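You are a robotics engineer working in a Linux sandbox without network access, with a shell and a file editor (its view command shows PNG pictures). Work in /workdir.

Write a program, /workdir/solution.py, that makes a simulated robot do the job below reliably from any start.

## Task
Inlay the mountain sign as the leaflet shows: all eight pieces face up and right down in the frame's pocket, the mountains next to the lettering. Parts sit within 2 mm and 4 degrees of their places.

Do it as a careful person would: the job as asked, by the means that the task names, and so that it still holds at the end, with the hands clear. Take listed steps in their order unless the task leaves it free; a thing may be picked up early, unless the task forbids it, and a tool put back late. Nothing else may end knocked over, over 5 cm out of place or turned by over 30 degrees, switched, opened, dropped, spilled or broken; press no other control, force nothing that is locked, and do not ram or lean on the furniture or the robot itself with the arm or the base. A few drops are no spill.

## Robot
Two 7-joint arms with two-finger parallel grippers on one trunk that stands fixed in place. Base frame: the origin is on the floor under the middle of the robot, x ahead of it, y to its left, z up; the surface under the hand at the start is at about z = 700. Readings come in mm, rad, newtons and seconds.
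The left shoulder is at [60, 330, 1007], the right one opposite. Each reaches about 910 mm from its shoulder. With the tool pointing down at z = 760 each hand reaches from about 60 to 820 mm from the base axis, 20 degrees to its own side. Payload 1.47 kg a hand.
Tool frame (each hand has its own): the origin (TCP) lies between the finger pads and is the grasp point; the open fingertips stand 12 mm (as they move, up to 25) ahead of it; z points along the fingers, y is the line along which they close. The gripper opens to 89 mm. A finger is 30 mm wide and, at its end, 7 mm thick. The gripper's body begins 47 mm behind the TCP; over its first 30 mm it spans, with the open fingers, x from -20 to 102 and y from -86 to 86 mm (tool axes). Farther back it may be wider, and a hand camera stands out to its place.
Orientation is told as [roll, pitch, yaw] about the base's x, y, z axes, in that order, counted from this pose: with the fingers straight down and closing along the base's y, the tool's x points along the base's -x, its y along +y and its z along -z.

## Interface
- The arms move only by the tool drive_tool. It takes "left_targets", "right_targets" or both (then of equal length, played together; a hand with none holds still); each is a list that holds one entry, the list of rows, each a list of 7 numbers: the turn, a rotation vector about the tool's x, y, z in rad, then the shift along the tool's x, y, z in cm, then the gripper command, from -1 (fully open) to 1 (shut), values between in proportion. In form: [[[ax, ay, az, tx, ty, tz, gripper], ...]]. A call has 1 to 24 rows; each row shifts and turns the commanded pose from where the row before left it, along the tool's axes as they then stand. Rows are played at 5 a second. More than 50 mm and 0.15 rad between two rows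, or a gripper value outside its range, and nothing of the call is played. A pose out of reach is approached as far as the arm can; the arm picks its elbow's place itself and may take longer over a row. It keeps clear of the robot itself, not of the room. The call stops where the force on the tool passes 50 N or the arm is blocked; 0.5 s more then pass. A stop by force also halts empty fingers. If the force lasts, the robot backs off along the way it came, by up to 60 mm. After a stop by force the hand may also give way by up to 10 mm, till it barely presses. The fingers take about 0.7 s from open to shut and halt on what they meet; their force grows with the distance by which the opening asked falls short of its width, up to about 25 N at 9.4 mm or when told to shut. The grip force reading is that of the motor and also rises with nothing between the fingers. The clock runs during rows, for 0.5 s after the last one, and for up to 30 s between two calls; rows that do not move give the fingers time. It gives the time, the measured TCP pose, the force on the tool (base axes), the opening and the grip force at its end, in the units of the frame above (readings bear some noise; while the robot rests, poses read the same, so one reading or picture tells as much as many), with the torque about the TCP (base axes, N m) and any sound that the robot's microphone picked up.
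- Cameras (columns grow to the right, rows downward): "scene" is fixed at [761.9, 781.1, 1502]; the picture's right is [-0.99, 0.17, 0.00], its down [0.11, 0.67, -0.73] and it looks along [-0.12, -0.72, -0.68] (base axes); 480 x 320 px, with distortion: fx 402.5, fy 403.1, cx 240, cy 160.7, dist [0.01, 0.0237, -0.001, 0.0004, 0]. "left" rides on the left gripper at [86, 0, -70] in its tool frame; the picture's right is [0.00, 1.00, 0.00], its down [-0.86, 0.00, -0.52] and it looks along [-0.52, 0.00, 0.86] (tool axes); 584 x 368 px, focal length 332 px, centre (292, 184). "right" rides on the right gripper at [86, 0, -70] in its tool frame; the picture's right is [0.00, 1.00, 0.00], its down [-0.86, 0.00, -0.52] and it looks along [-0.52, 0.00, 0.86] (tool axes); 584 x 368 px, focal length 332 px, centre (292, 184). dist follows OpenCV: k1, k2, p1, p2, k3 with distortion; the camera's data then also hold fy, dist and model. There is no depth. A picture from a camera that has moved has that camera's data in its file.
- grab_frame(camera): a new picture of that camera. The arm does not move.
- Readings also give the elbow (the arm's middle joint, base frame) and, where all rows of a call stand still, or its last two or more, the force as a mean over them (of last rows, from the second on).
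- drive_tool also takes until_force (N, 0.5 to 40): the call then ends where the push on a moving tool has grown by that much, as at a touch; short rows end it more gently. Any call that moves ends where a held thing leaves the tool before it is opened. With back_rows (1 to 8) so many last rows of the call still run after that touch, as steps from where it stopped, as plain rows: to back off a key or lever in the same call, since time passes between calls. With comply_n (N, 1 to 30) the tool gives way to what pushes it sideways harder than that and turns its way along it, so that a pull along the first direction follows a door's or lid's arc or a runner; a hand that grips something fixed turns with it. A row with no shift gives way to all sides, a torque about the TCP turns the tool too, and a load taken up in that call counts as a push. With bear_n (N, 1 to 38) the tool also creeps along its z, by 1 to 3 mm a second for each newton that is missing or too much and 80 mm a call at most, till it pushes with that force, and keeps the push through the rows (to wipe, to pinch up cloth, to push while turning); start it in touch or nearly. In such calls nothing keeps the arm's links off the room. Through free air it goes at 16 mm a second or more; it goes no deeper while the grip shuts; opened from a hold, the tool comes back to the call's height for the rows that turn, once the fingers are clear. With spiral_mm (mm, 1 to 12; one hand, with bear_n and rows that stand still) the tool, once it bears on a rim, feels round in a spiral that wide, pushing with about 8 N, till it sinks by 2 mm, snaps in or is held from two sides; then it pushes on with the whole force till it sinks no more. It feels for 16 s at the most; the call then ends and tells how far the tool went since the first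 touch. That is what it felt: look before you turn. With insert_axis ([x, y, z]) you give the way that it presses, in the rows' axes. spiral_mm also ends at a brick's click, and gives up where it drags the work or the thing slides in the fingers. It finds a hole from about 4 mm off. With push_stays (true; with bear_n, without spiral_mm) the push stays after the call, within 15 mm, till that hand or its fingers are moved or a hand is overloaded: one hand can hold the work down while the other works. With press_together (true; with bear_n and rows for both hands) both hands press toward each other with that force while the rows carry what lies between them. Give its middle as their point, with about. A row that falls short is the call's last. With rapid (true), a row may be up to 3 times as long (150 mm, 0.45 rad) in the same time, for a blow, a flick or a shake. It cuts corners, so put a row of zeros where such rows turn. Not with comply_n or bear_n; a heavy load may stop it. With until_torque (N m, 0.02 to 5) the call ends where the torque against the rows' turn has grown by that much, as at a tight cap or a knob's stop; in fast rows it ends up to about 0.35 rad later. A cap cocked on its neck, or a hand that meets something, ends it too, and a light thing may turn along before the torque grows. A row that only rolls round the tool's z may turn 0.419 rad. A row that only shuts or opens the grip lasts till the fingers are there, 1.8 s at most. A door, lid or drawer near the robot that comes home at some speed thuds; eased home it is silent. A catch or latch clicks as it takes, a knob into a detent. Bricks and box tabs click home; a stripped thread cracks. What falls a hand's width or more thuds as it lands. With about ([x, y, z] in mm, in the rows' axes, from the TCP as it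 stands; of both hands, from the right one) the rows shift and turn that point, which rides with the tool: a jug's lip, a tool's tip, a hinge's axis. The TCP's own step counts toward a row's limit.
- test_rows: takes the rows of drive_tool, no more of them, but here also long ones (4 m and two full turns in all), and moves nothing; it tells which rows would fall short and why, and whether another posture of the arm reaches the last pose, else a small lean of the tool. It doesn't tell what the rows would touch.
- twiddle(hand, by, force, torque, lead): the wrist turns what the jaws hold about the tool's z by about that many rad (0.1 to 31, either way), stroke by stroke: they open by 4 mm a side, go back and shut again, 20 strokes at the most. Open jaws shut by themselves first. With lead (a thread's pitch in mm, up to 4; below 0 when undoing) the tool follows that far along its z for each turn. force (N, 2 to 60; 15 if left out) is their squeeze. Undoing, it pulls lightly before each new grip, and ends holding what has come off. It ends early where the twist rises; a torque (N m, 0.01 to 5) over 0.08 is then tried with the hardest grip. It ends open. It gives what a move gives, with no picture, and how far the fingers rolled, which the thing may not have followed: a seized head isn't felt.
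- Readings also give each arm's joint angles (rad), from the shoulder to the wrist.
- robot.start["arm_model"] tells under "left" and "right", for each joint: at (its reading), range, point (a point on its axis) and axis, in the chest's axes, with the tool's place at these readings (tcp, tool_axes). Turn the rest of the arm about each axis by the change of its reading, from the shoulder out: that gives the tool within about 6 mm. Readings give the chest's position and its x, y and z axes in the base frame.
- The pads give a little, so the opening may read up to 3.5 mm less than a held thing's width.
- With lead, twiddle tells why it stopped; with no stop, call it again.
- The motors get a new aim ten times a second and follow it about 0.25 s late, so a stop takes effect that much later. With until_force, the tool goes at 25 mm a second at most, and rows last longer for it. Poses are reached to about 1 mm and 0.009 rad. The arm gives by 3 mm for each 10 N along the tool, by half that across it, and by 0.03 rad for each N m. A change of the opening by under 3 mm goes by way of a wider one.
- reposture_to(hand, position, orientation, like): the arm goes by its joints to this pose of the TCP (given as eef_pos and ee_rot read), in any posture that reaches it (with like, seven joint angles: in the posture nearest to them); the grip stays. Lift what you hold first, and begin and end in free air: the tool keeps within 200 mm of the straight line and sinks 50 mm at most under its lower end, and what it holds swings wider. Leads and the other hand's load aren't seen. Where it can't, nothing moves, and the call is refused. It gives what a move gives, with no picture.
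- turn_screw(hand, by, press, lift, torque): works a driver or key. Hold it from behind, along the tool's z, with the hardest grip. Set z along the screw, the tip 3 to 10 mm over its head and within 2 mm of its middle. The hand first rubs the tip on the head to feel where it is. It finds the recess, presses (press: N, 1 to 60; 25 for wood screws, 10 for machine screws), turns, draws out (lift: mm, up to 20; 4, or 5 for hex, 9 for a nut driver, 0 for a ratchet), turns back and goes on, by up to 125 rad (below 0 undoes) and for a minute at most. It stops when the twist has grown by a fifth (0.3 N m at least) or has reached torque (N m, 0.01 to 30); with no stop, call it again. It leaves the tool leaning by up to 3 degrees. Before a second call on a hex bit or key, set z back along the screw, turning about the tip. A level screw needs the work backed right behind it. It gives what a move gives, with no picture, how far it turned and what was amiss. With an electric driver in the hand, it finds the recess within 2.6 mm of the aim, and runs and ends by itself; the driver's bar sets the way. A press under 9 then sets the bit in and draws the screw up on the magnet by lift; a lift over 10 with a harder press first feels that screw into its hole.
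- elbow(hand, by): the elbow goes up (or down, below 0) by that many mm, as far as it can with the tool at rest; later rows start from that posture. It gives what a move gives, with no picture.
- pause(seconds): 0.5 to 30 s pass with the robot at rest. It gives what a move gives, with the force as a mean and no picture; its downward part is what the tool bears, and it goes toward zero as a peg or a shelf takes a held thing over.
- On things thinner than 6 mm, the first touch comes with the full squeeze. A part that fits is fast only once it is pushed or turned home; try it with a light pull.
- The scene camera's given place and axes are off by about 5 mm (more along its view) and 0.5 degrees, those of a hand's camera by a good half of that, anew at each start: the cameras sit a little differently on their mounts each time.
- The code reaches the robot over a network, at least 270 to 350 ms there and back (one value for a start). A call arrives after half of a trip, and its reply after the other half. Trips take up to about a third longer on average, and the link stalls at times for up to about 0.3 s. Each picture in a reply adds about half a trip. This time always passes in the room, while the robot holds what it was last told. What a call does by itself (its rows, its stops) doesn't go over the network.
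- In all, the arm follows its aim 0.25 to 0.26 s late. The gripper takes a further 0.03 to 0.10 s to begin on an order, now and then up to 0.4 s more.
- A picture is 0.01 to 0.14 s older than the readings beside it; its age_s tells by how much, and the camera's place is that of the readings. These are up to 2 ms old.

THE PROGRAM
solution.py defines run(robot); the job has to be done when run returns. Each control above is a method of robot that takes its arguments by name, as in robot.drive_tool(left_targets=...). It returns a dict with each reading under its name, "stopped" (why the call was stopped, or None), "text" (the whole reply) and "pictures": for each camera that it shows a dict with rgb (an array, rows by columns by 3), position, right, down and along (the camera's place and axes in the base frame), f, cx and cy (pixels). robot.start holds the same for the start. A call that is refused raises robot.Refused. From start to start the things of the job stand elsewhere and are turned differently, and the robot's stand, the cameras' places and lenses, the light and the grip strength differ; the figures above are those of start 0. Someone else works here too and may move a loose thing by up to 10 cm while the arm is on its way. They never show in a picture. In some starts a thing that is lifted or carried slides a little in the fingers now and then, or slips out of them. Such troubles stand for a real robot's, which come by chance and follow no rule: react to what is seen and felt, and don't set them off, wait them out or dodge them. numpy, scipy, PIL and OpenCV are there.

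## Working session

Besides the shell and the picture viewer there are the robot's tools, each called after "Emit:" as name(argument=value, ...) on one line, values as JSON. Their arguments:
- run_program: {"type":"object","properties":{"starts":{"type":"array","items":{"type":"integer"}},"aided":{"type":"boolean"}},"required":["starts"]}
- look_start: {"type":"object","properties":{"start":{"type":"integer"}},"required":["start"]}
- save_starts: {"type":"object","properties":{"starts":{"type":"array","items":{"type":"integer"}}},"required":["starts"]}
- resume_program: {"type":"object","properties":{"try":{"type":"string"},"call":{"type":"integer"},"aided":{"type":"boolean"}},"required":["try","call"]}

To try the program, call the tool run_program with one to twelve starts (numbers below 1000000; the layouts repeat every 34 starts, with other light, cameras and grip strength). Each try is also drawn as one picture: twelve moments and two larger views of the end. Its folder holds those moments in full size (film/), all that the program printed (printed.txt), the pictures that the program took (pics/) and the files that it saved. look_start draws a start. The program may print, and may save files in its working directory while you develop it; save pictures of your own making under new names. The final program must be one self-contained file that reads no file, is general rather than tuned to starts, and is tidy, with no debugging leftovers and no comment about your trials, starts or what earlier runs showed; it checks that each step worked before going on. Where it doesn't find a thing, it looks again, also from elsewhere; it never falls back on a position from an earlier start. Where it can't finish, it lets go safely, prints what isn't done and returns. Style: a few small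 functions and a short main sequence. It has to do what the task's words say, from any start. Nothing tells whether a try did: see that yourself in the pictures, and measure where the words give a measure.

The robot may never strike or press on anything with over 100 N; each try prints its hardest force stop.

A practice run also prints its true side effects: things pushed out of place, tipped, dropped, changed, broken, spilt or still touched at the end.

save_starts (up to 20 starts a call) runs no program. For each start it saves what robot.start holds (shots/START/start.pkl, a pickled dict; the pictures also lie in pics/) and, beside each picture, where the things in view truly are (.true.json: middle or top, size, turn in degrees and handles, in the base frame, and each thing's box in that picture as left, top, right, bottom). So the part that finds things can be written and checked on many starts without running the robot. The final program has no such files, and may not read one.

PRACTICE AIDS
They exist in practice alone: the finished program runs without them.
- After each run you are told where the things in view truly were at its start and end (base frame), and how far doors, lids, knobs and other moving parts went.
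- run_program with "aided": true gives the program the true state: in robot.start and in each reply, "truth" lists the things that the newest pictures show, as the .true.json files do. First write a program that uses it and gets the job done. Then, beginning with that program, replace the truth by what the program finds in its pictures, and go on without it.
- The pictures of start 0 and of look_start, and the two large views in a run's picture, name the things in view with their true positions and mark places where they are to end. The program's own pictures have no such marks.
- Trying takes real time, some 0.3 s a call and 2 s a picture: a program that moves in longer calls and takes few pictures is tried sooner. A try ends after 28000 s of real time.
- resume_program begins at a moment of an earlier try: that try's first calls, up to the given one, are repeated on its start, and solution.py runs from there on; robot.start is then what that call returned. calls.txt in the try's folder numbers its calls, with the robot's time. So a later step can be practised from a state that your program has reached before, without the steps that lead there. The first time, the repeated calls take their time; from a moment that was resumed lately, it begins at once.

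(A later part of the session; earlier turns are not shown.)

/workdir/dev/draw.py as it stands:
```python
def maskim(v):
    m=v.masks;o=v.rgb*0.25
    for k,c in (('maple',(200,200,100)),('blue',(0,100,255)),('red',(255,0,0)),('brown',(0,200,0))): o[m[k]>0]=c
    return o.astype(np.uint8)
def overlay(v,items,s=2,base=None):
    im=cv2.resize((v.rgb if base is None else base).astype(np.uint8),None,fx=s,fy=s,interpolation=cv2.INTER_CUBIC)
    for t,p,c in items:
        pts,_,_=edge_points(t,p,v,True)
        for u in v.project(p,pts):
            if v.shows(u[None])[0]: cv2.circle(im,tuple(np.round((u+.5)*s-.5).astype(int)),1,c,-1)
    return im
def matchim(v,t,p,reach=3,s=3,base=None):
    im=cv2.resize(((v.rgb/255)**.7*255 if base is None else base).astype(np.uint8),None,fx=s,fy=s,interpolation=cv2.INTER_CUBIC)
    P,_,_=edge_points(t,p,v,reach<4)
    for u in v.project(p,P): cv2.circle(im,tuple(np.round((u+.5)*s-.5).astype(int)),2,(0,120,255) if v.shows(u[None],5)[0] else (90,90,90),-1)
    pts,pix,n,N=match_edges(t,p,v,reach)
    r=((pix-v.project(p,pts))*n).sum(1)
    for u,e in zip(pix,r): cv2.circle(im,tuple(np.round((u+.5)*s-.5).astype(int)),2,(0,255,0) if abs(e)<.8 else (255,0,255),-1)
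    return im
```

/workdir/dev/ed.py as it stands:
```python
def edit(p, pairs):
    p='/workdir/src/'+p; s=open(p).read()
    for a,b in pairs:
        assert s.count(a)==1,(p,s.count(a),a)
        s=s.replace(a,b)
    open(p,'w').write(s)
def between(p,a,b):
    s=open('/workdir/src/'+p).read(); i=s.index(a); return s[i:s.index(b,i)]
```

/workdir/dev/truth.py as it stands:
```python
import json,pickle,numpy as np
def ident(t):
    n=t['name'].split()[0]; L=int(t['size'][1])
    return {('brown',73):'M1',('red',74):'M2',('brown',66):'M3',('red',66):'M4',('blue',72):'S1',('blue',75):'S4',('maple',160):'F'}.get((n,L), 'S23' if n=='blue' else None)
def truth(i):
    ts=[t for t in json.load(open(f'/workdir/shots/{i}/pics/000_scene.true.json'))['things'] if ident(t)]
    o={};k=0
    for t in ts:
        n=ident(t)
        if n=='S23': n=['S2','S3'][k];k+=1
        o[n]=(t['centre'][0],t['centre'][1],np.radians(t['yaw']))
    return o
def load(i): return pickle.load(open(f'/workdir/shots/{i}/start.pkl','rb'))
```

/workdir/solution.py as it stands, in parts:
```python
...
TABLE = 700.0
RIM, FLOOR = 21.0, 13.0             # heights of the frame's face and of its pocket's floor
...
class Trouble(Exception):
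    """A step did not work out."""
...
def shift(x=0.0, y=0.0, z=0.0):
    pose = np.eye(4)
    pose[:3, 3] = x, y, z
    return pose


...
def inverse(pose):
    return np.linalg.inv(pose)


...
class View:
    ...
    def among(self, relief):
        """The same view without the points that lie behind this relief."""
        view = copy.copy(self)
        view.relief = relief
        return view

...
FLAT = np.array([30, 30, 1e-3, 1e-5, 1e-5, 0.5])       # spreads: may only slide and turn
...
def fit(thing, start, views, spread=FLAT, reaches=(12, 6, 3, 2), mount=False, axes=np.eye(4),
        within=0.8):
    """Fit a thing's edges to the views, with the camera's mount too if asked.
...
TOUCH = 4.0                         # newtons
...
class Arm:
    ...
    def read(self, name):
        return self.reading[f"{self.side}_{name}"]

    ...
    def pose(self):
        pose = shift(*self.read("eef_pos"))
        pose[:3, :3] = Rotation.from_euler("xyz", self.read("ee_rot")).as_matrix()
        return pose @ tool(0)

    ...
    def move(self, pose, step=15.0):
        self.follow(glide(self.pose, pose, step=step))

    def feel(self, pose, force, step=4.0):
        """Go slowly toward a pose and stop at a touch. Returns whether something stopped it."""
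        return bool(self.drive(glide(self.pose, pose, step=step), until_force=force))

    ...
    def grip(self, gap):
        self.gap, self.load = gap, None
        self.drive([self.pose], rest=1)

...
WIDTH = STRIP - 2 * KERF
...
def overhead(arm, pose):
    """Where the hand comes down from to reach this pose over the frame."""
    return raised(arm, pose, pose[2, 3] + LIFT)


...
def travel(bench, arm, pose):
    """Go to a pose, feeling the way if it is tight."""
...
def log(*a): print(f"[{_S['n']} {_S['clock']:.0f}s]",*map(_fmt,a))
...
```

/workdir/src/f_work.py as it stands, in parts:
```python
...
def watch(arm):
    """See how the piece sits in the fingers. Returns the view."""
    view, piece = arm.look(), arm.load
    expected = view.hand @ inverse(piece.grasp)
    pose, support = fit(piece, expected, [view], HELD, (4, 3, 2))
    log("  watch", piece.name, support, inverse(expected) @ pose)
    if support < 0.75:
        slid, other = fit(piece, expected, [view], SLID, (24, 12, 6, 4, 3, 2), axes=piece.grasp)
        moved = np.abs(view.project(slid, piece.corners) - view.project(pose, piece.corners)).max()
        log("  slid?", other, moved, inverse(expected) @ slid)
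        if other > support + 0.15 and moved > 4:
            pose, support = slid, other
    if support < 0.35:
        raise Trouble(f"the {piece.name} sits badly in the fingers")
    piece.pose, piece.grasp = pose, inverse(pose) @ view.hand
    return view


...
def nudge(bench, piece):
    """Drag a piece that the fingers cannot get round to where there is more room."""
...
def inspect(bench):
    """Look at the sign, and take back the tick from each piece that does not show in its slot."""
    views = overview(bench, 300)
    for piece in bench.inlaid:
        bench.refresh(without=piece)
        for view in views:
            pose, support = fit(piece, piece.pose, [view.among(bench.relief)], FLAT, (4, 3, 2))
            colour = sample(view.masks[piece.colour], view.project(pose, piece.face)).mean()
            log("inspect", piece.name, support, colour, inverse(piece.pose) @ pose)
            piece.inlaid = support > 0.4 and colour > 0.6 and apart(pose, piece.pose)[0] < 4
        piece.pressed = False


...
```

```bash
cd /workdir && cat dev/off.py; cat dev/main_xflip.py; grep -h inspect runs/02[4-7]*/printed.txt | awk '{print $(NF-8), $(NF-7)}' | sort -n | head -20; grep -h inspect runs/027*/printed.txt | head -5
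```

```text
import sys,time,pickle,json,glob; sys.path.insert(0,'/workdir/dev')
from truth import *
exec(''.join(open(f).read() for f in sorted(glob.glob('/workdir/src/[a-f]_*.py'))))
exec(open('/workdir/dev/draw.py').read())
np.set_printoptions(precision=2,suppress=True,linewidth=200)
def log(*a): print(*a)
class R:
    def __init__(s,i): s.start=load(i)
def dbg(run,start=None):
    d=pickle.load(open(f'/workdir/runs/{run}/dbg.pkl','rb'))
    i=int(run.split('start')[-1])
    b=Bench(R(i%34 if i%34<24 else 0))
    V=[]
    for v in d['views']:
        a=b.arms[v['side']=='right']; a.given_mount=v['given']; a.mount=v['mount']; a.white=v['white']
    for v in d['views']:
        a=b.arms[v['side']=='right']
        a.reading=dict(a.reading); a.reading[a.side+'_finger_gap']=v.get('gap',0)
        a.reading[a.side+'_eef_pos']=v.get('pos',(camera_pose(v['pic'])@inverse(v['given']))[:3,3])
        V.append(View(a,dict(v['pic'],rgb=cv2.imdecode(v['jpg'],1)))); V[-1].n=v['n']
    for t,p in zip([b.frame,*b.pieces],d['poses']): t.pose=p
    b.others=d.get('others',np.zeros((0,3))); b.ground=d['ground']; b.refresh()
    return b,V,d
def montage(ims,cols=2):
    ims=list(ims)
    while len(ims)%cols: ims.append(np.zeros_like(ims[0]))
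    return np.vstack([np.hstack(ims[k:k+cols]) for k in range(0,len(ims),cols)])
def save(name,im): cv2.imwrite('/workdir/dev/'+name,np.ascontiguousarray(im[...,::-1]))
def topmap(b,extra=()):
    s=1.4; im=np.full((1120,1120,3),255,np.uint8)
    def px(p): return (int((400-p[1])*s),int((1100-p[0])*s))
    for g in range(-400,1200,100):
        cv2.line(im,px((g,-500)),px((g,500)),(230,230,230)); cv2.line(im,px((0,g)),px((1200,g)),(230,230,230))
        cv2.putText(im,str(g),px((g,395)),0,.4,(0,0,0)); cv2.putText(im,str(g),px((310,g)),0,.4,(0,0,0))
    P=b.points[np.argsort(b.points[:,2])]
    for p in P:
        c=cv2.applyColorMap(np.uint8([[np.clip(np.sqrt(max(0,p[2]-700)/280)*255,0,255)]]),cv2.COLORMAP_JET)[0,0][::-1]
        cv2.circle(im,px(p),1,tuple(map(int,c)),-1)
    for t in [b.frame,*b.pieces]:
        if t.pose is not None: cv2.polylines(im,[np.array([px(p) for p in apply(t.pose,at_height(t.outline,0))])],True,(0,0,0))
    for poly,c in extra: cv2.polylines(im,[np.array([px(p) for p in poly])],True,c)
    return im
def scatter(P,xr,yr,s=2.5,C=None,polys=()):
    im=np.full((int((yr[1]-yr[0])*s),int((xr[1]-xr[0])*s),3),255,np.uint8)
    px=lambda p:(int((p[0]-xr[0])*s),int((yr[1]-p[1])*s))
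    for g in range(-2000,2000,20):
        c=(200,200,200) if g%100==0 else (238,238,238)
        cv2.line(im,px((g,yr[0])),px((g,yr[1])),c); cv2.line(im,px((xr[0],g)),px((xr[1],g)),c)
        if g%100==0: cv2.putText(im,str(g),px((g,yr[0]+2)),0,.4,(0,0,0)); cv2.putText(im,str(g),px((xr[0],g)),0,.4,(0,0,0))
    for k,p in enumerate(P): cv2.circle(im,px(p),1,(0,0,200) if C is None else tuple(map(int,C[k])),-1)
    for poly,c in polys: cv2.polylines(im,[np.array([px(p) for p in poly])],True,c)
    return im

# ---- practice only: turn some pieces face down first, to try the recovery
_inlay=inlay; _F={}
def inlay(bench,piece):
    rng=_F.setdefault('rng',np.random.default_rng(int(abs(bench.frame.pose[0,3]*1000))%9973))
    if piece.name not in _F and piece.pose is not None:
        _F[piece.name]=1
        if rng.random()<0.45:
            for q in (1,2):
                group=attitudes(piece,turn(x=np.pi))[q]
                bench.refresh(without=piece); done=False
                plans=[]
                for plan in table_plans(bench,piece,piece.pose,group):
                    free,plan.gap=room_to_grasp(bench,plan,piece.pose)
                    if free>3: plans.append(plan)
                    if len(plans)>12: break
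                for plan in plans:
                    bench.refresh(without=piece)
                    plan.goal=resting_place(bench,piece,plan,plan.goal)
                    if plan.goal is None: continue
                    bench.refresh(); ready(bench,plan.arm); bench.refresh(without=piece)
                    if feasible(bench,piece,plan):
                        log("FLIP",piece.name,q,plan.arm.side,plan.width,plan.grasp,plan.goal)
                        bench.plan=plan; pick(bench,piece,plan); lay(bench,plan,plan.goal); seek(bench,piece); done=True; break
                if not done: break
    return _inlay(bench,piece)
0.41 0.84
0.42 0.90
0.43 0.97
0.45 0.87
0.48 0.90
0.48 0.93
0.50 0.80
0.50 0.85
0.50 0.90
0.50 0.91
0.51 0.95
0.51 0.97
0.52 0.76
0.52 0.89
0.52 0.90
0.54 0.96
0.55 0.83
0.55 0.86
0.55 0.86
0.55 0.90
[563 1157s] inspect brown mountain piece 1 0.52 0.90 <-0.9 0.3 -0.0 yaw 1.0 tilt -0.0,-0.0>
[563 1157s] inspect red mountain piece 2 0.75 0.92 <-0.6 -0.9 0.0 yaw 0.1 tilt 0.0,0.0>
[563 1157s] inspect brown mountain piece 3 0.64 0.89 <-1.0 -0.4 0.0 yaw 0.0 tilt -0.0,0.0>
[563 1157s] inspect red mountain piece 4 0.72 0.91 <-1.2 -0.6 0.0 yaw 0.5 tilt 0.0,0.0>
[563 1157s] inspect blue sky piece 1 0.67 0.78 <-0.7 0.3 -0.0 yaw -0.0 tilt -0.0,-0.0>
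```

```bash
cd /workdir && cp -r src dev/src_027 && python3 - <<'E'
exec(open('dev/ed.py').read())
edit('f_work.py',[
("if other > support + 0.15 and moved > 4:","if other > support + 0.15 and (moved > 4 or support < 0.5):"),
("""fit(piece, piece.pose, [view.among(bench.relief)], FLAT, (4, 3, 2))
            colour""","""fit(piece, piece.pose, [view.among(bench.relief)], FLAT, (4, 3, 2),
                                within=1.3)
            colour"""),
])
E
cat > dev/main_xnudge.py <<'E'

# ---- practice only: nudge some pieces first, and let some go a little off their slots
_inlay=inlay; _F={}
def _rng(bench): return _F.setdefault('rng',np.random.default_rng(int(abs(bench.frame.pose[0,3]*1000))%9973))
def inlay(bench,piece):
    if piece.name not in _F and piece.pose is not None:
        _F[piece.name]=1
        if _rng(bench).random()<0.35:
            log("NUDGE from",piece.pose); nudge(bench,piece)
    return _inlay(bench,piece)
_insert=insert
def insert(bench,arm):
    piece=arm.load; rng=_rng(bench)
    if ('i',piece.name) not in _F and rng.random()<0.6:
        _F['i',piece.name]=1
        a=rng.uniform(0,2*np.pi); off=rng.uniform(2,6)*np.array([np.cos(a),np.sin(a)])
        hand=lambda h: bench.frame.pose @ shift(*off, RIM - FLOOR + h) @ piece.slot @ piece.grasp
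        travel(bench,arm,overhead(arm,hand(FLOOR-RIM)))
        arm.feel(hand(1),TOUCH,step=3.0)
        log("LETGO",piece.name,off)
        piece.pose=arm.pose@inverse(piece.grasp); piece.pose[2,3]=TABLE
        arm.grip(WIDTH+7); arm.move(shift(z=25)@arm.pose)
        raise Trouble("let go on purpose")
    _F['i',piece.name]=1
    return _insert(bench,arm)
E
./build.sh; cat dev/main_xnudge.py >> solution.py; tail -5 solution.py
```

```text
        piece.pose=arm.pose@inverse(piece.grasp); piece.pose[2,3]=TABLE
        arm.grip(WIDTH+7); arm.move(shift(z=25)@arm.pose)
        raise Trouble("let go on purpose")
    _F['i',piece.name]=1
    return _insert(bench,arm)
```

Emit:
run_program(starts=[35,37,38,40,41])

```text
start 35: the program ran to its end; ended at 821 s after 380 calls; force stops 0; side effects: none; picture: runs/028_start35/film.png
truly, at the start (base frame, mm): maple sign frame middle [629.0, -247.0, 710.0], turned -141.0 degrees; brown mountain piece middle [466.0, -295.0, 712.0], turned -123.0 degrees; blue sky piece middle [381.0, -212.0, 709.0], turned -10.0 degrees; red mountain piece middle [617.0, 7.0, 712.0], turned -157.0 degrees; blue sky piece middle [682.0, 80.0, 709.0], turned -112.0 degrees; brown mountain piece middle [473.0, -147.0, 712.0], turned -146.0 degrees; blue sky piece middle [710.0, -91.0, 709.0], turned -165.0 degrees; red mountain piece middle [806.0, -189.0, 712.0], turned -145.0 degrees; blue sky piece middle [550.0, -36.0, 709.0], turned -150.0 degrees; cast cap lifter middle [780.0, 41.0, 711.0], turned -121.0 degrees; cast cap lifter middle [872.0, 104.0, 711.0], turned -133.0 degrees; cast cap lifter middle [935.0, 196.0, 711.0], turned -145.0 degrees; leaflet middle [997.0, -3.0, 833.0], turned -134.0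 degrees
truly, at the end (base frame, mm): maple sign frame middle [629.0, -247.0, 710.0], turned -141.0 degrees; brown mountain piece middle [673.0, -205.0, 725.0], turned -141.0 degrees; blue sky piece middle [381.0, -212.0, 709.0], turned -10.0 degrees; red mountain piece middle [641.0, -229.0, 725.0], turned -141.0 degrees; blue sky piece middle [682.0, 80.0, 709.0], turned -112.0 degrees; brown mountain piece middle [608.0, -252.0, 725.0], turned -141.0 degrees; blue sky piece middle [710.0, -91.0, 709.0], turned -165.0 degrees; red mountain piece middle [851.0, -203.0, 712.0], turned -146.0 degrees; blue sky piece middle [553.0, -36.0, 709.0], turned -150.0 degrees
truly, parts that move: sanding disc turns from 0 (shut) to 360 (open) degrees: 0 at the start, 0 to 0 on the way, 0 at the end
3s] found blue sky piece 3 0.77 <712.4 -94.5 699.3 yaw -164.4 tilt 0.0,0.0>
[361 763s] nudge red mountain piece 4 [-27.72 -11.48]
Looking again: no room for the fingertips.
[363 774s]   at right <552.1 -171.7 956.3 az -44.6 z 0.00,-0.00> stretch 482 roll -2.05/-2.03
[364 774s] frame [0.92 0.00 0.00] <629.4 -247.3 699.3 yaw -140.9 tilt -0.0,-0.0>
[366 780s]   at right <804.8 -221.2 892.0 az -150.3 z 0.49,0.28> stretch 566 roll -0.76/-0.80
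[369 786s]   at right <751.8 -137.9 861.5 az -30.1 z 0.30,-0.17> stretch 593 roll -2.09/-2.08
[370 786s]     rank 2.63 0.84 <848.4 -195.8 700.4 yaw -146.2 tilt 0.9,0.9>
[370 786s]     rank 2.63 0.84 <848.4 -195.8 700.4 yaw -146.2 tilt 0.9,0.9>
[370 786s]     rank 2.63 0.84 <848.4 -195.8 700.4 yaw -146.2 tilt 0.9,0.9>
[370 786s]     rank 2.63 0.68 <849.0 -195.9 699.3 yaw -145.9 tilt 0.0,-0.0>
[370 786s] located red mountain piece 4 2.63 0.84 <848.4 -195.8 700.4 yaw -146.2 tilt 0.9,0.9> <-259.9 116.1 -11.9 yaw -5.3 tilt 0.9,0.9>
[370 786s] found blue sky piece 3 0.81 <712.2 -94.2 699.3 yaw -164.3 tilt 0.0,0.0>
[370 786s] nudge red mountain piece 4 [-27.72 -11.48]
Looking again: no room for the fingertips.
[372 798s]   at right <553.0 -173.9 955.6 az -44.7 z 0.00,0.00> stretch 482 roll -2.05/-2.04
[373 798s] frame [0.95 0.00 0.00] <629.6 -247.2 699.3 yaw -140.9 tilt -0.0,-0.0>
[375 803s]   at right <805.5 -220.4 893.3 az -150.6 z 0.49,0.28> stretch 566 roll -0.76/-0.81
[378 810s]   at right <749.1 -141.0 861.1 az -29.7 z 0.30,-0.17> stretch 589 roll -2.09/-2.11
[379 810s]     rank 2.64 0.72 <849.5 -196.4 699.3 yaw -145.8 tilt -0.0,-0.0>
[379 810s]     rank 2.64 0.72 <849.5 -196.4 699.3 yaw -145.8 tilt -0.0,-0.0>
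[379 810s]     rank 2.64 0.72 <849.5 -196.4 699.3 yaw -145.8 tilt -0.0,-0.0>
[379 810s]     rank 2.64 0.72 <849.5 -196.4 699.3 yaw -145.8 tilt -0.0,-0.0>
[379 810s] located red mountain piece 4 2.64 0.72 <849.5 -196.4 699.3 yaw -145.8 tilt -0.0,-0.0> <-260.2 117.2 -13.0 yaw -5.0 tilt 0.0,0.0>
[379 810s] found blue sky piece 3 0.80 <712.4 -94.4 699.3 yaw -164.6 tilt 0.0,0.0>
[379 810s] nudge red mountain piece 4 [-27.72 -11.48]
Looking again: no room for the fingertips.
Giving up: too many tries.
[380 821s]   at right <310.2 -349.4 1039.4 az -59.7 z 0.00,0.00> stretch 329 roll -2.18/-2.04
Not done: the red mountain piece 4 is not inlaid.
Not done: the blue sky piece 1 is not inlaid.
Not done: the blue sky piece 2 is not inlaid.
Not done: the blue sky piece 3 is not inlaid.
Not done: the blue sky piece 4 is not inlaid.

start 37: the program ran to its end; ended at 945 s after 437 calls; force stops 0; side effects: none; picture: runs/028_start37/film.png
truly, at the start (base frame, mm): maple sign frame middle [632.0, -100.0, 710.0], turned -132.0 degrees; brown mountain piece middle [479.0, -172.0, 712.0], turned -120.0 degrees; blue sky piece middle [416.0, -85.0, 709.0], turned 126.0 degrees; red mountain piece middle [614.0, 117.0, 712.0], turned -158.0 degrees; blue sky piece middle [690.0, 159.0, 709.0], turned -132.0 degrees; brown mountain piece middle [509.0, -5.0, 712.0], turned -119.0 degrees; blue sky piece middle [693.0, 54.0, 709.0], turned -140.0 degrees; red mountain piece middle [794.0, -6.0, 712.0], turned -154.0 degrees; blue sky piece middle [554.0, 57.0, 709.0], turned -120.0 degrees; cast cap lifter middle [780.0, 182.0, 711.0], turned -121.0 degrees
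truly, at the end (base frame, mm): maple sign frame middle [631.0, -99.0, 710.0], turned -132.0 degrees; brown mountain piece middle [666.0, -50.0, 725.0], turned -132.0 degrees; blue sky piece middle [690.0, -72.0, 722.0], turned -132.0 degrees; red mountain piece middle [640.0, -80.0, 725.0], turned -132.0 degrees; blue sky piece middle [668.0, -105.0, 722.0], turned -132.0 degrees; brown mountain piece middle [610.0, -106.0, 725.0], turned -132.0 degrees; blue sky piece middle [642.0, -135.0, 722.0], turned -132.0 degrees; red mountain piece middle [583.0, -136.0, 725.0], turned -132.0 degrees; blue sky piece middle [609.0, -159.0, 722.0], turned -133.0 degrees
> None
[403 872s]   at right <568.0 46.0 796.6 az -29.5 z -0.00,0.00> stretch 557 roll -1.99/-1.83
[404 872s]   track blue sky piece 4 [0.98] <-1.6 -0.6 0.0 yaw -0.5 tilt -0.0,-0.0>
[406 877s]   track blue sky piece 4 [0.95] <0.5 -0.2 0.0 yaw 0.0 tilt -0.0,-0.0>
[407 879s]   gentle 1.90 4.30
[408 881s] gripped 39.60 39.70 <-0.3 1.6 0.0 yaw 0.0 tilt 0.1,0.2> [-0.20 -0.60 2.80]
[410 883s]   watch blue sky piece 4 0.85 <-1.2 0.1 0.0 yaw 0.0 tilt 0.0,0.8>
[411 887s]   at right <623.3 -178.7 783.4 az -41.9 z -0.01,0.01> stretch 510 roll -2.16/-2.03
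[412 887s]   watch blue sky piece 4 0.76 <-0.0 0.2 0.1 yaw 0.1 tilt -0.0,-0.2>
[412 887s]   track frame [0.97] <0.2 -0.1 0.0 yaw -0.3 tilt 0.0,0.0>
[415 892s]   watch blue sky piece 4 0.66 <-0.1 -0.1 0.0 yaw 0.0 tilt -0.0,-0.2>
[415 892s]   slid? 0.35 17.92 <-0.1 5.5 0.5 yaw 0.1 tilt -0.0,0.2>
[415 892s]   track frame [1.00] <-0.3 -0.8 -0.0 yaw -0.0 tilt 0.0,0.0>
[416 895s] aimed <-0.6 0.1 2.5 yaw -0.0 tilt 0.0,-0.1> 4.21 [-0.30 -1.80 -0.20] False
[417 898s] entered <-1.3 -0.3 -1.7 yaw 0.1 tilt -0.1,-0.1> 0.03 [-2.80 -1.20 3.90] False
[418 899s] rested <-1.2 -0.3 -1.7 yaw 0.1 tilt -0.1,-0.1> 0.03 [-0.20 0.70 1.90] False
[422 907s] touched -0.04 [0.50 -0.10 0.20] stopped in row 11 (right hand): the force on the tool changed by as mu
[426 912s] frame [0.80 0.80 0.00] <630.5 -99.6 699.3 yaw -132.2 tilt 0.0,-0.0>
[426 912s] inspect brown mountain piece 1 0.61 0.90 <-0.9 -0.0 -0.0 yaw 0.3 tilt -0.0,-0.0>
[426 912s] inspect red mountain piece 2 0.84 0.70 <-0.8 -0.1 -0.0 yaw -0.3 tilt 0.0,-0.0>
[426 912s] inspect brown mountain piece 3 0.77 0.88 <-1.3 -0.3 0.0 yaw 0.4 tilt 0.0,0.0>
[426 912s] inspect red mountain piece 4 0.83 0.14 <-1.4 -0.1 0.0 yaw 0.2 tilt 0.0,0.0>
[426 912s] inspect blue sky piece 1 0.67 0.73 <-1.0 -0.1 0.0 yaw -0.1 tilt 0.0,-0.0>
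[426 912s] inspect blue sky piece 2 0.75 0.75 <0.0 3.1 0.0 yaw -0.4 tilt -0.0,0.0>
[426 912s] inspect blue sky piece 3 0.77 0.36 <0.3 4.5 0.0 yaw 1.0 tilt -0.0,0.0>
[426 912s] inspect blue sky piece 4 0.70 0.60 <-0.6 0.3 -0.0 yaw -0.0 tilt -0.0,-0.0>
[428 920s] touched 0.36 [0.70 0.10 0.90] stopped in row 13 (right hand): the force on the tool changed by as mu
[431 928s] touched 0.16 [-0.50 0.50 0.60] stopped in row 12 (right hand): the force on the tool changed by as mu
[434 936s] touched -0.04 [-0.70 -0.30 0.10] stopped in row 13 (right hand): the force on the tool changed by as mu
[437 945s]   at right <308.8 -347.3 1039.3 az -90.0 z 0.00,-0.00> stretch 328 roll -1.64/-1.67

start 38: the program ran to its end; ended at 1464 s after 670 calls; force stops 0; side effects: none; picture: runs/028_start38/film.png
truly, at the start (base frame, mm): maple sign frame middle [643.0, -97.0, 710.0], turned -151.0 degrees; brown mountain piece middle [461.0, -157.0, 712.0], turned -121.0 degrees; blue sky piece middle [384.0, -65.0, 709.0], turned -150.0 degrees; red mountain piece middle [608.0, 168.0, 712.0], turned -140.0 degrees; blue sky piece middle [687.0, 240.0, 709.0], turned -130.0 degrees; brown mountain piece middle [452.0, 8.0, 712.0], turned -145.0 degrees; blue sky piece middle [712.0, 52.0, 709.0], turned -131.0 degrees; red mountain piece middle [818.0, -40.0, 712.0], turned -135.0 degrees; blue sky piece middle [541.0, 38.0, 709.0], turned -132.0 degrees; cast cap lifter middle [780.0, 182.0, 711.0], turned -121.0 degrees
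truly, at the end (base frame, mm): maple sign frame middle [643.0, -96.0, 710.0], turned -151.0 degrees; brown mountain piece middle [692.0, -61.0, 725.0], turned -151.0 degrees; blue sky piece middle [708.0, -88.0, 722.0], turned -151.0 degrees; red mountain piece middle [658.0, -81.0, 725.0], turned -151.0 degrees; blue sky piece middle [677.0, -115.0, 722.0], turned -151.0 degrees; brown mountain piece middle [621.0, -97.0, 725.0], turned -150.0 degrees; blue sky piece middle [643.0, -134.0, 722.0], turned -151.0 degrees; red mountain piece middle [587.0, -116.0, 725.0], turned -150.0 degrees; blue sky piece middle [604.0, -147.0, 722.0], turned -151.0 degrees
truly, parts that move: sanding disc turns from 0 (shut) to 360 (open) degrees: 0 at the start, 0 to 0 on the way, 0 at the end
9.70 39.70 <0.2 -0.3 -0.3 yaw 0.2 tilt -0.1,0.1> [0.30 -0.10 -0.30]
[637 1398s]   watch blue sky piece 4 0.89 <0.5 0.3 0.1 yaw -0.1 tilt 0.0,0.8>
[638 1403s]   at right <577.8 91.3 767.6 az -60.4 z -0.07,0.13> stretch 586 roll -1.55/-1.50
[640 1408s] laid <-0.4 -1.2 1.7 yaw 0.3 tilt -0.1,0.1>
[642 1413s]   at right <581.2 90.6 795.5 az -60.5 z -0.08,0.13> stretch 591 roll -1.54/-1.49
[642 1413s] PLAN blue sky piece 4 right 0.00 39.70 57.70 <-2.1 9.5 36.6 az 90.0 z 0.00,0.00> None
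[645 1415s]   track blue sky piece 4 [0.97] <-0.4 -0.2 0.0 yaw -0.0 tilt -0.0,0.0>
[647 1420s]   track blue sky piece 4 [0.78 0.78] <0.4 0.0 0.0 yaw 0.0 tilt -0.0,0.0>
[649 1424s]   gentle 1.80 4.40
[650 1425s] gripped 39.50 39.70 <0.1 0.1 -0.8 yaw -0.0 tilt 0.1,-0.1> [-0.50 0.20 0.60]
[652 1427s]   watch blue sky piece 4 0.81 <0.2 0.3 0.1 yaw 0.0 tilt -0.0,0.3>
[653 1432s]   at right <609.2 -167.2 782.0 az -60.6 z -0.00,0.00> stretch 497 roll -1.80/-1.79
[654 1432s]   watch blue sky piece 4 0.89 <0.0 -0.3 0.1 yaw 0.0 tilt 0.0,0.6>
[654 1432s]   track frame [0.93] <0.7 0.8 0.0 yaw 0.0 tilt -0.0,-0.0>
[657 1437s]   watch blue sky piece 4 0.90 <0.0 -0.0 0.0 yaw 0.1 tilt 0.0,0.1>
[657 1437s]   track frame [1.00] <-0.2 -0.5 -0.0 yaw -0.0 tilt -0.0,-0.0>
[659 1441s] aimed <-0.7 -0.8 2.4 yaw 0.2 tilt 0.1,-0.0> 4.67 [-1.70 -0.60 0.50] False
[660 1443s] entered <-1.2 -0.3 -2.2 yaw 0.2 tilt -0.1,0.1> 0.10 [-2.40 -2.10 3.80] False
[661 1444s] rested <-1.2 -0.2 -2.1 yaw 0.2 tilt 0.0,0.1> 0.20 [-4.60 -1.90 3.60] False
[665 1453s] touched 0.28 [-0.40 0.30 0.30] stopped in row 12 (right hand): the force on the tool changed by as mu
[669 1458s] frame [0.82 0.82 0.00] <643.7 -97.0 699.3 yaw -150.6 tilt -0.0,0.0>
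[669 1458s] inspect brown mountain piece 1 0.81 0.90 <-0.2 -0.6 0.0 yaw -0.3 tilt -0.0,0.0>
[669 1458s] inspect red mountain piece 2 0.69 0.91 <-0.6 -0.4 0.0 yaw 0.0 tilt 0.0,0.0>
[669 1458s] inspect brown mountain piece 3 0.77 0.90 <-1.3 -0.5 0.0 yaw 0.3 tilt -0.0,0.0>
[669 1458s] inspect red mountain piece 4 0.81 0.91 <-0.8 -0.5 0.0 yaw 0.7 tilt 0.0,0.0>
[669 1458s] inspect blue sky piece 1 0.65 0.72 <-0.9 -0.6 0.0 yaw -0.0 tilt -0.0,-0.0>
[669 1458s] inspect blue sky piece 2 0.78 0.85 <-0.6 1.2 -0.0 yaw 1.5 tilt 0.0,-0.0>
[669 1458s] inspect blue sky piece 3 0.65 0.83 <-1.3 0.3 -0.0 yaw 0.3 tilt -0.0,-0.0>
[669 1458s] inspect blue sky piece 4 0.68 0.82 <-0.3 0.2 -0.0 yaw 2.0 tilt -0.0,-0.0>
[670 1464s]   at right <310.4 -347.8 1040.4 az -80.0 z 0.00,-0.00> stretch 330 roll -1.81/-1.69

start 40: the program ran to its end; ended at 1826 s after 832 calls; force stops 0; side effects: none; picture: runs/028_start40/film.png
truly, at the start (base frame, mm): maple sign frame middle [624.0, -143.0, 710.0], turned -129.0 degrees; brown mountain piece middle [541.0, -279.0, 712.0], turned -131.0 degrees; blue sky piece middle [433.0, -128.0, 709.0], turned 150.0 degrees; red mountain piece middle [611.0, 57.0, 712.0], turned -133.0 degrees; blue sky piece middle [662.0, 161.0, 709.0], turned -121.0 degrees; brown mountain piece middle [484.0, -38.0, 712.0], turned -159.0 degrees; blue sky piece middle [710.0, 11.0, 709.0], turned -130.0 degrees; red mountain piece middle [831.0, -138.0, 712.0], turned -153.0 degrees; blue sky piece middle [545.0, 5.0, 709.0], turned -135.0 degrees
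truly, at the end (base frame, mm): maple sign frame middle [624.0, -142.0, 710.0], turned -129.0 degrees; brown mountain piece middle [657.0, -91.0, 725.0], turned -129.0 degrees; blue sky piece middle [681.0, -111.0, 722.0], turned -129.0 degrees; red mountain piece middle [632.0, -122.0, 725.0], turned -129.0 degrees; blue sky piece middle [662.0, -146.0, 722.0], turned -129.0 degrees; brown mountain piece middle [604.0, -151.0, 725.0], turned -129.0 degrees; blue sky piece middle [638.0, -178.0, 722.0], turned -129.0 degrees; red mountain piece middle [579.0, -182.0, 725.0], turned -129.0 degrees; blue sky piece middle [606.0, -204.0, 722.0], turned -129.0 degrees
truly, parts that move: sanding disc turns from 0 (shut) to 360 (open) degrees: 0 at the start, 0 to 0 on the way, 0 at the end
-1.78
[809 1763s]     rank 2.50 0.81 <610.5 -211.9 717.5 yaw -128.4 tilt 8.5,0.3>
[809 1763s]     rank 2.43 0.76 <610.6 -211.9 717.3 yaw -128.3 tilt 7.8,0.5>
[809 1763s]     rank 2.40 0.72 <610.6 -211.9 717.3 yaw -128.3 tilt 7.9,0.5>
[809 1763s]     rank 2.39 0.71 <610.6 -211.9 717.3 yaw -128.4 tilt 7.7,0.5>
[809 1763s] located blue sky piece 4 2.50 0.81 <610.5 -211.9 717.5 yaw -128.4 tilt 8.5,0.3> <0.8 -0.5 5.0 yaw 0.1 tilt 8.5,0.3>
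[809 1763s] nudge blue sky piece 4 [-4.62  1.91]
[811 1780s] touched -1.33 [-0.40 -0.60 0.60] stopped in row 13 (right hand): the force on the tool changed by as mu
[815 1788s]   at right <512.0 -114.8 958.8 az -15.0 z 0.00,0.00> stretch 469 roll -2.43/-2.41
[816 1788s] frame [0.84 0.84 0.00] <624.6 -142.5 699.4 yaw -128.5 tilt 0.0,0.0>
[818 1794s]   at right <618.0 -184.9 904.5 az -119.8 z 0.10,0.17> stretch 486 roll -0.96/-0.93
[821 1799s]   at right <542.7 -147.9 883.9 az -44.8 z 0.11,-0.10> stretch 442 roll -1.84/-1.78
[825 1802s]     rank 2.64 0.74 <611.1 -211.7 712.4 yaw -128.4 tilt 0.0,0.0>
[825 1802s]     rank 2.62 0.71 <611.1 -211.7 712.4 yaw -128.4 tilt 0.0,0.0>
[825 1802s]     rank 2.62 0.71 <611.1 -211.7 712.4 yaw -128.4 tilt 0.0,0.0>
[825 1802s]     rank 2.62 0.71 <611.1 -211.7 712.4 yaw -128.4 tilt 0.0,0.0>
[825 1802s] located blue sky piece 4 2.64 0.74 <611.1 -211.7 712.4 yaw -128.4 tilt 0.0,0.0> <0.4 -0.1 -0.0 yaw 0.1 tilt -0.0,-0.0>
[826 1813s]   at right <614.1 -214.1 770.4 az -38.4 z 0.00,0.00> stretch 490 roll -2.27/-2.19
[827 1816s] touched -0.29 [-0.10 0.10 -0.20] stopped in row 11 (right hand): the force on the tool changed by as mu
[831 1821s] frame [0.78 0.78 0.00] <624.5 -142.5 699.4 yaw -128.5 tilt 0.0,0.0>
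[831 1821s] inspect brown mountain piece 1 0.91 0.90 <-0.4 -0.5 0.0 yaw -1.0 tilt -0.0,0.0>
[831 1821s] inspect red mountain piece 2 0.74 0.91 <-0.8 -0.4 -0.0 yaw 0.1 tilt -0.0,-0.0>
[831 1821s] inspect brown mountain piece 3 0.87 0.89 <-1.2 -0.6 0.0 yaw -0.1 tilt -0.0,-0.0>
[831 1821s] inspect red mountain piece 4 0.79 0.87 <-0.5 -0.2 -0.0 yaw -0.6 tilt 0.0,-0.0>
[831 1821s] inspect blue sky piece 1 0.63 0.76 <-0.6 -0.5 0.0 yaw -0.2 tilt -0.0,-0.0>
[831 1821s] inspect blue sky piece 2 0.68 0.84 <-1.2 1.3 -0.0 yaw 2.1 tilt -0.0,-0.0>
[831 1821s] inspect blue sky piece 3 0.67 0.83 <-0.1 0.2 0.0 yaw -2.1 tilt 0.0,-0.0>
[831 1821s] inspect blue sky piece 4 0.77 0.84 <0.0 -0.0 -0.0 yaw -0.4 tilt 0.0,-0.0>
[832 1826s]   at right <309.1 -347.5 1038.3 az -60.3 z -0.00,-0.00> stretch 328 roll -2.16/-2.14

start 41: the program ran to its end; ended at 1828 s after 842 calls; force stops 0; side effects: none; picture: runs/028_start41/film.png
truly, at the start (base frame, mm): maple sign frame middle [631.0, -83.0, 710.0], turned -124.0 degrees; brown mountain piece middle [550.0, -231.0, 712.0], turned -130.0 degrees; blue sky piece middle [387.0, -62.0, 709.0], turned -136.0 degrees; red mountain piece middle [614.0, 134.0, 712.0], turned -154.0 degrees; blue sky piece middle [661.0, 201.0, 709.0], turned -127.0 degrees; brown mountain piece middle [466.0, -24.0, 712.0], turned -135.0 degrees; blue sky piece middle [708.0, 99.0, 709.0], turned -125.0 degrees; red mountain piece middle [777.0, 30.0, 712.0], turned -122.0 degrees; blue sky piece middle [547.0, 62.0, 709.0], turned -160.0 degrees; cast cap lifter middle [780.0, 182.0, 711.0], turned -121.0 degrees
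truly, at the end (base frame, mm): maple sign frame middle [630.0, -83.0, 710.0], turned -124.0 degrees; brown mountain piece middle [659.0, -30.0, 725.0], turned -124.0 degrees; blue sky piece middle [685.0, -48.0, 722.0], turned -124.0 degrees; red mountain piece middle [637.0, -63.0, 725.0], turned -124.0 degrees; blue sky piece middle [669.0, -84.0, 722.0], turned -124.0 degrees; brown mountain piece middle [611.0, -93.0, 725.0], turned -124.0 degrees; blue sky piece middle [647.0, -118.0, 722.0], turned -124.0 degrees; red mountain piece middle [589.0, -126.0, 725.0], turned -124.0 degrees; blue sky piece middle [618.0, -146.0, 722.0], turned -124.0 degrees
etch 510 roll -0.86/-0.89
[815 1761s]   at right <562.5 -91.0 874.8 az -45.1 z 0.10,-0.11> stretch 483 roll -1.75/-1.73
[819 1764s]     rank 2.50 0.83 <622.1 -153.6 716.8 yaw -124.1 tilt 8.5,0.3>
[819 1764s]     rank 2.47 0.79 <622.2 -153.4 716.7 yaw -124.0 tilt 7.5,0.3>
[819 1764s]     rank 2.44 0.76 <622.2 -153.7 716.6 yaw -123.9 tilt 8.5,0.6>
[819 1764s]     rank 2.42 0.75 <622.2 -153.7 716.7 yaw -123.9 tilt 8.5,0.6>
[819 1764s] located blue sky piece 4 2.50 0.83 <622.1 -153.6 716.8 yaw -124.1 tilt 8.5,0.3> <0.6 0.0 4.3 yaw 0.1 tilt 8.5,0.3>
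[819 1764s] nudge blue sky piece 4 [-1.91  4.62]
[821 1782s] touched -1.57 [-0.10 0.20 0.70] stopped in row 12 (right hand): the force on the tool changed by as mu
[825 1790s]   at right <525.1 -55.0 947.9 az -15.2 z -0.00,0.00> stretch 501 roll -2.34/-2.31
[826 1790s] frame [0.83 0.83 0.00] <630.5 -83.5 699.5 yaw -124.2 tilt 0.0,-0.0>
[828 1796s]   at right <633.9 -128.4 894.0 az -119.9 z 0.10,0.17> stretch 510 roll -0.86/-0.89
[831 1800s]   at right <561.8 -90.3 874.6 az -45.0 z 0.11,-0.10> stretch 482 roll -1.75/-1.73
[835 1804s]     rank 2.59 0.88 <622.5 -154.3 712.1 yaw -124.2 tilt 3.7,1.9>
[835 1804s]     rank 2.59 0.74 <622.6 -152.9 712.5 yaw -124.2 tilt 0.0,0.0>
[835 1804s]     rank 2.59 0.74 <622.6 -152.9 712.5 yaw -124.2 tilt 0.0,0.0>
[835 1804s]     rank 2.59 0.74 <622.6 -152.9 712.5 yaw -124.2 tilt 0.0,0.0>
[835 1804s] located blue sky piece 4 2.59 0.88 <622.5 -154.3 712.1 yaw -124.2 tilt 3.7,1.9> <0.9 0.6 -0.5 yaw 0.1 tilt 3.7,1.9>
[837 1818s] touched 0.18 [0.50 -0.30 0.50] stopped in row 13 (right hand): the force on the tool changed by as mu
[841 1823s] frame [0.78 0.78] <630.2 -83.4 699.5 yaw -124.2 tilt 0.0,-0.0>
[841 1823s] inspect brown mountain piece 1 0.78 0.90 <-0.4 -0.4 0.0 yaw -1.0 tilt -0.0,0.0>
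[841 1823s] inspect red mountain piece 2 0.79 0.91 <-0.7 -0.3 0.0 yaw -0.0 tilt 0.0,0.0>
[841 1823s] inspect brown mountain piece 3 0.83 0.89 <-1.1 -0.5 0.0 yaw 0.0 tilt 0.0,0.0>
[841 1823s] inspect red mountain piece 4 0.67 0.89 <-1.0 -0.2 -0.0 yaw -0.2 tilt 0.0,-0.0>
[841 1823s] inspect blue sky piece 1 0.67 0.77 <-0.7 -0.2 0.0 yaw -0.0 tilt -0.0,-0.0>
[841 1823s] inspect blue sky piece 2 0.71 0.85 <0.4 0.4 -0.0 yaw 3.3 tilt -0.0,-0.0>
[841 1823s] inspect blue sky piece 3 0.71 0.83 <-0.3 0.4 0.0 yaw -0.9 tilt 0.0,-0.0>
[841 1823s] inspect blue sky piece 4 0.68 0.83 <-0.4 0.6 -0.0 yaw -0.1 tilt 0.0,-0.0>
[842 1828s]   at right <310.2 -347.9 1039.8 az -69.8 z 0.01,-0.01> stretch 328 roll -1.99/-1.89
```

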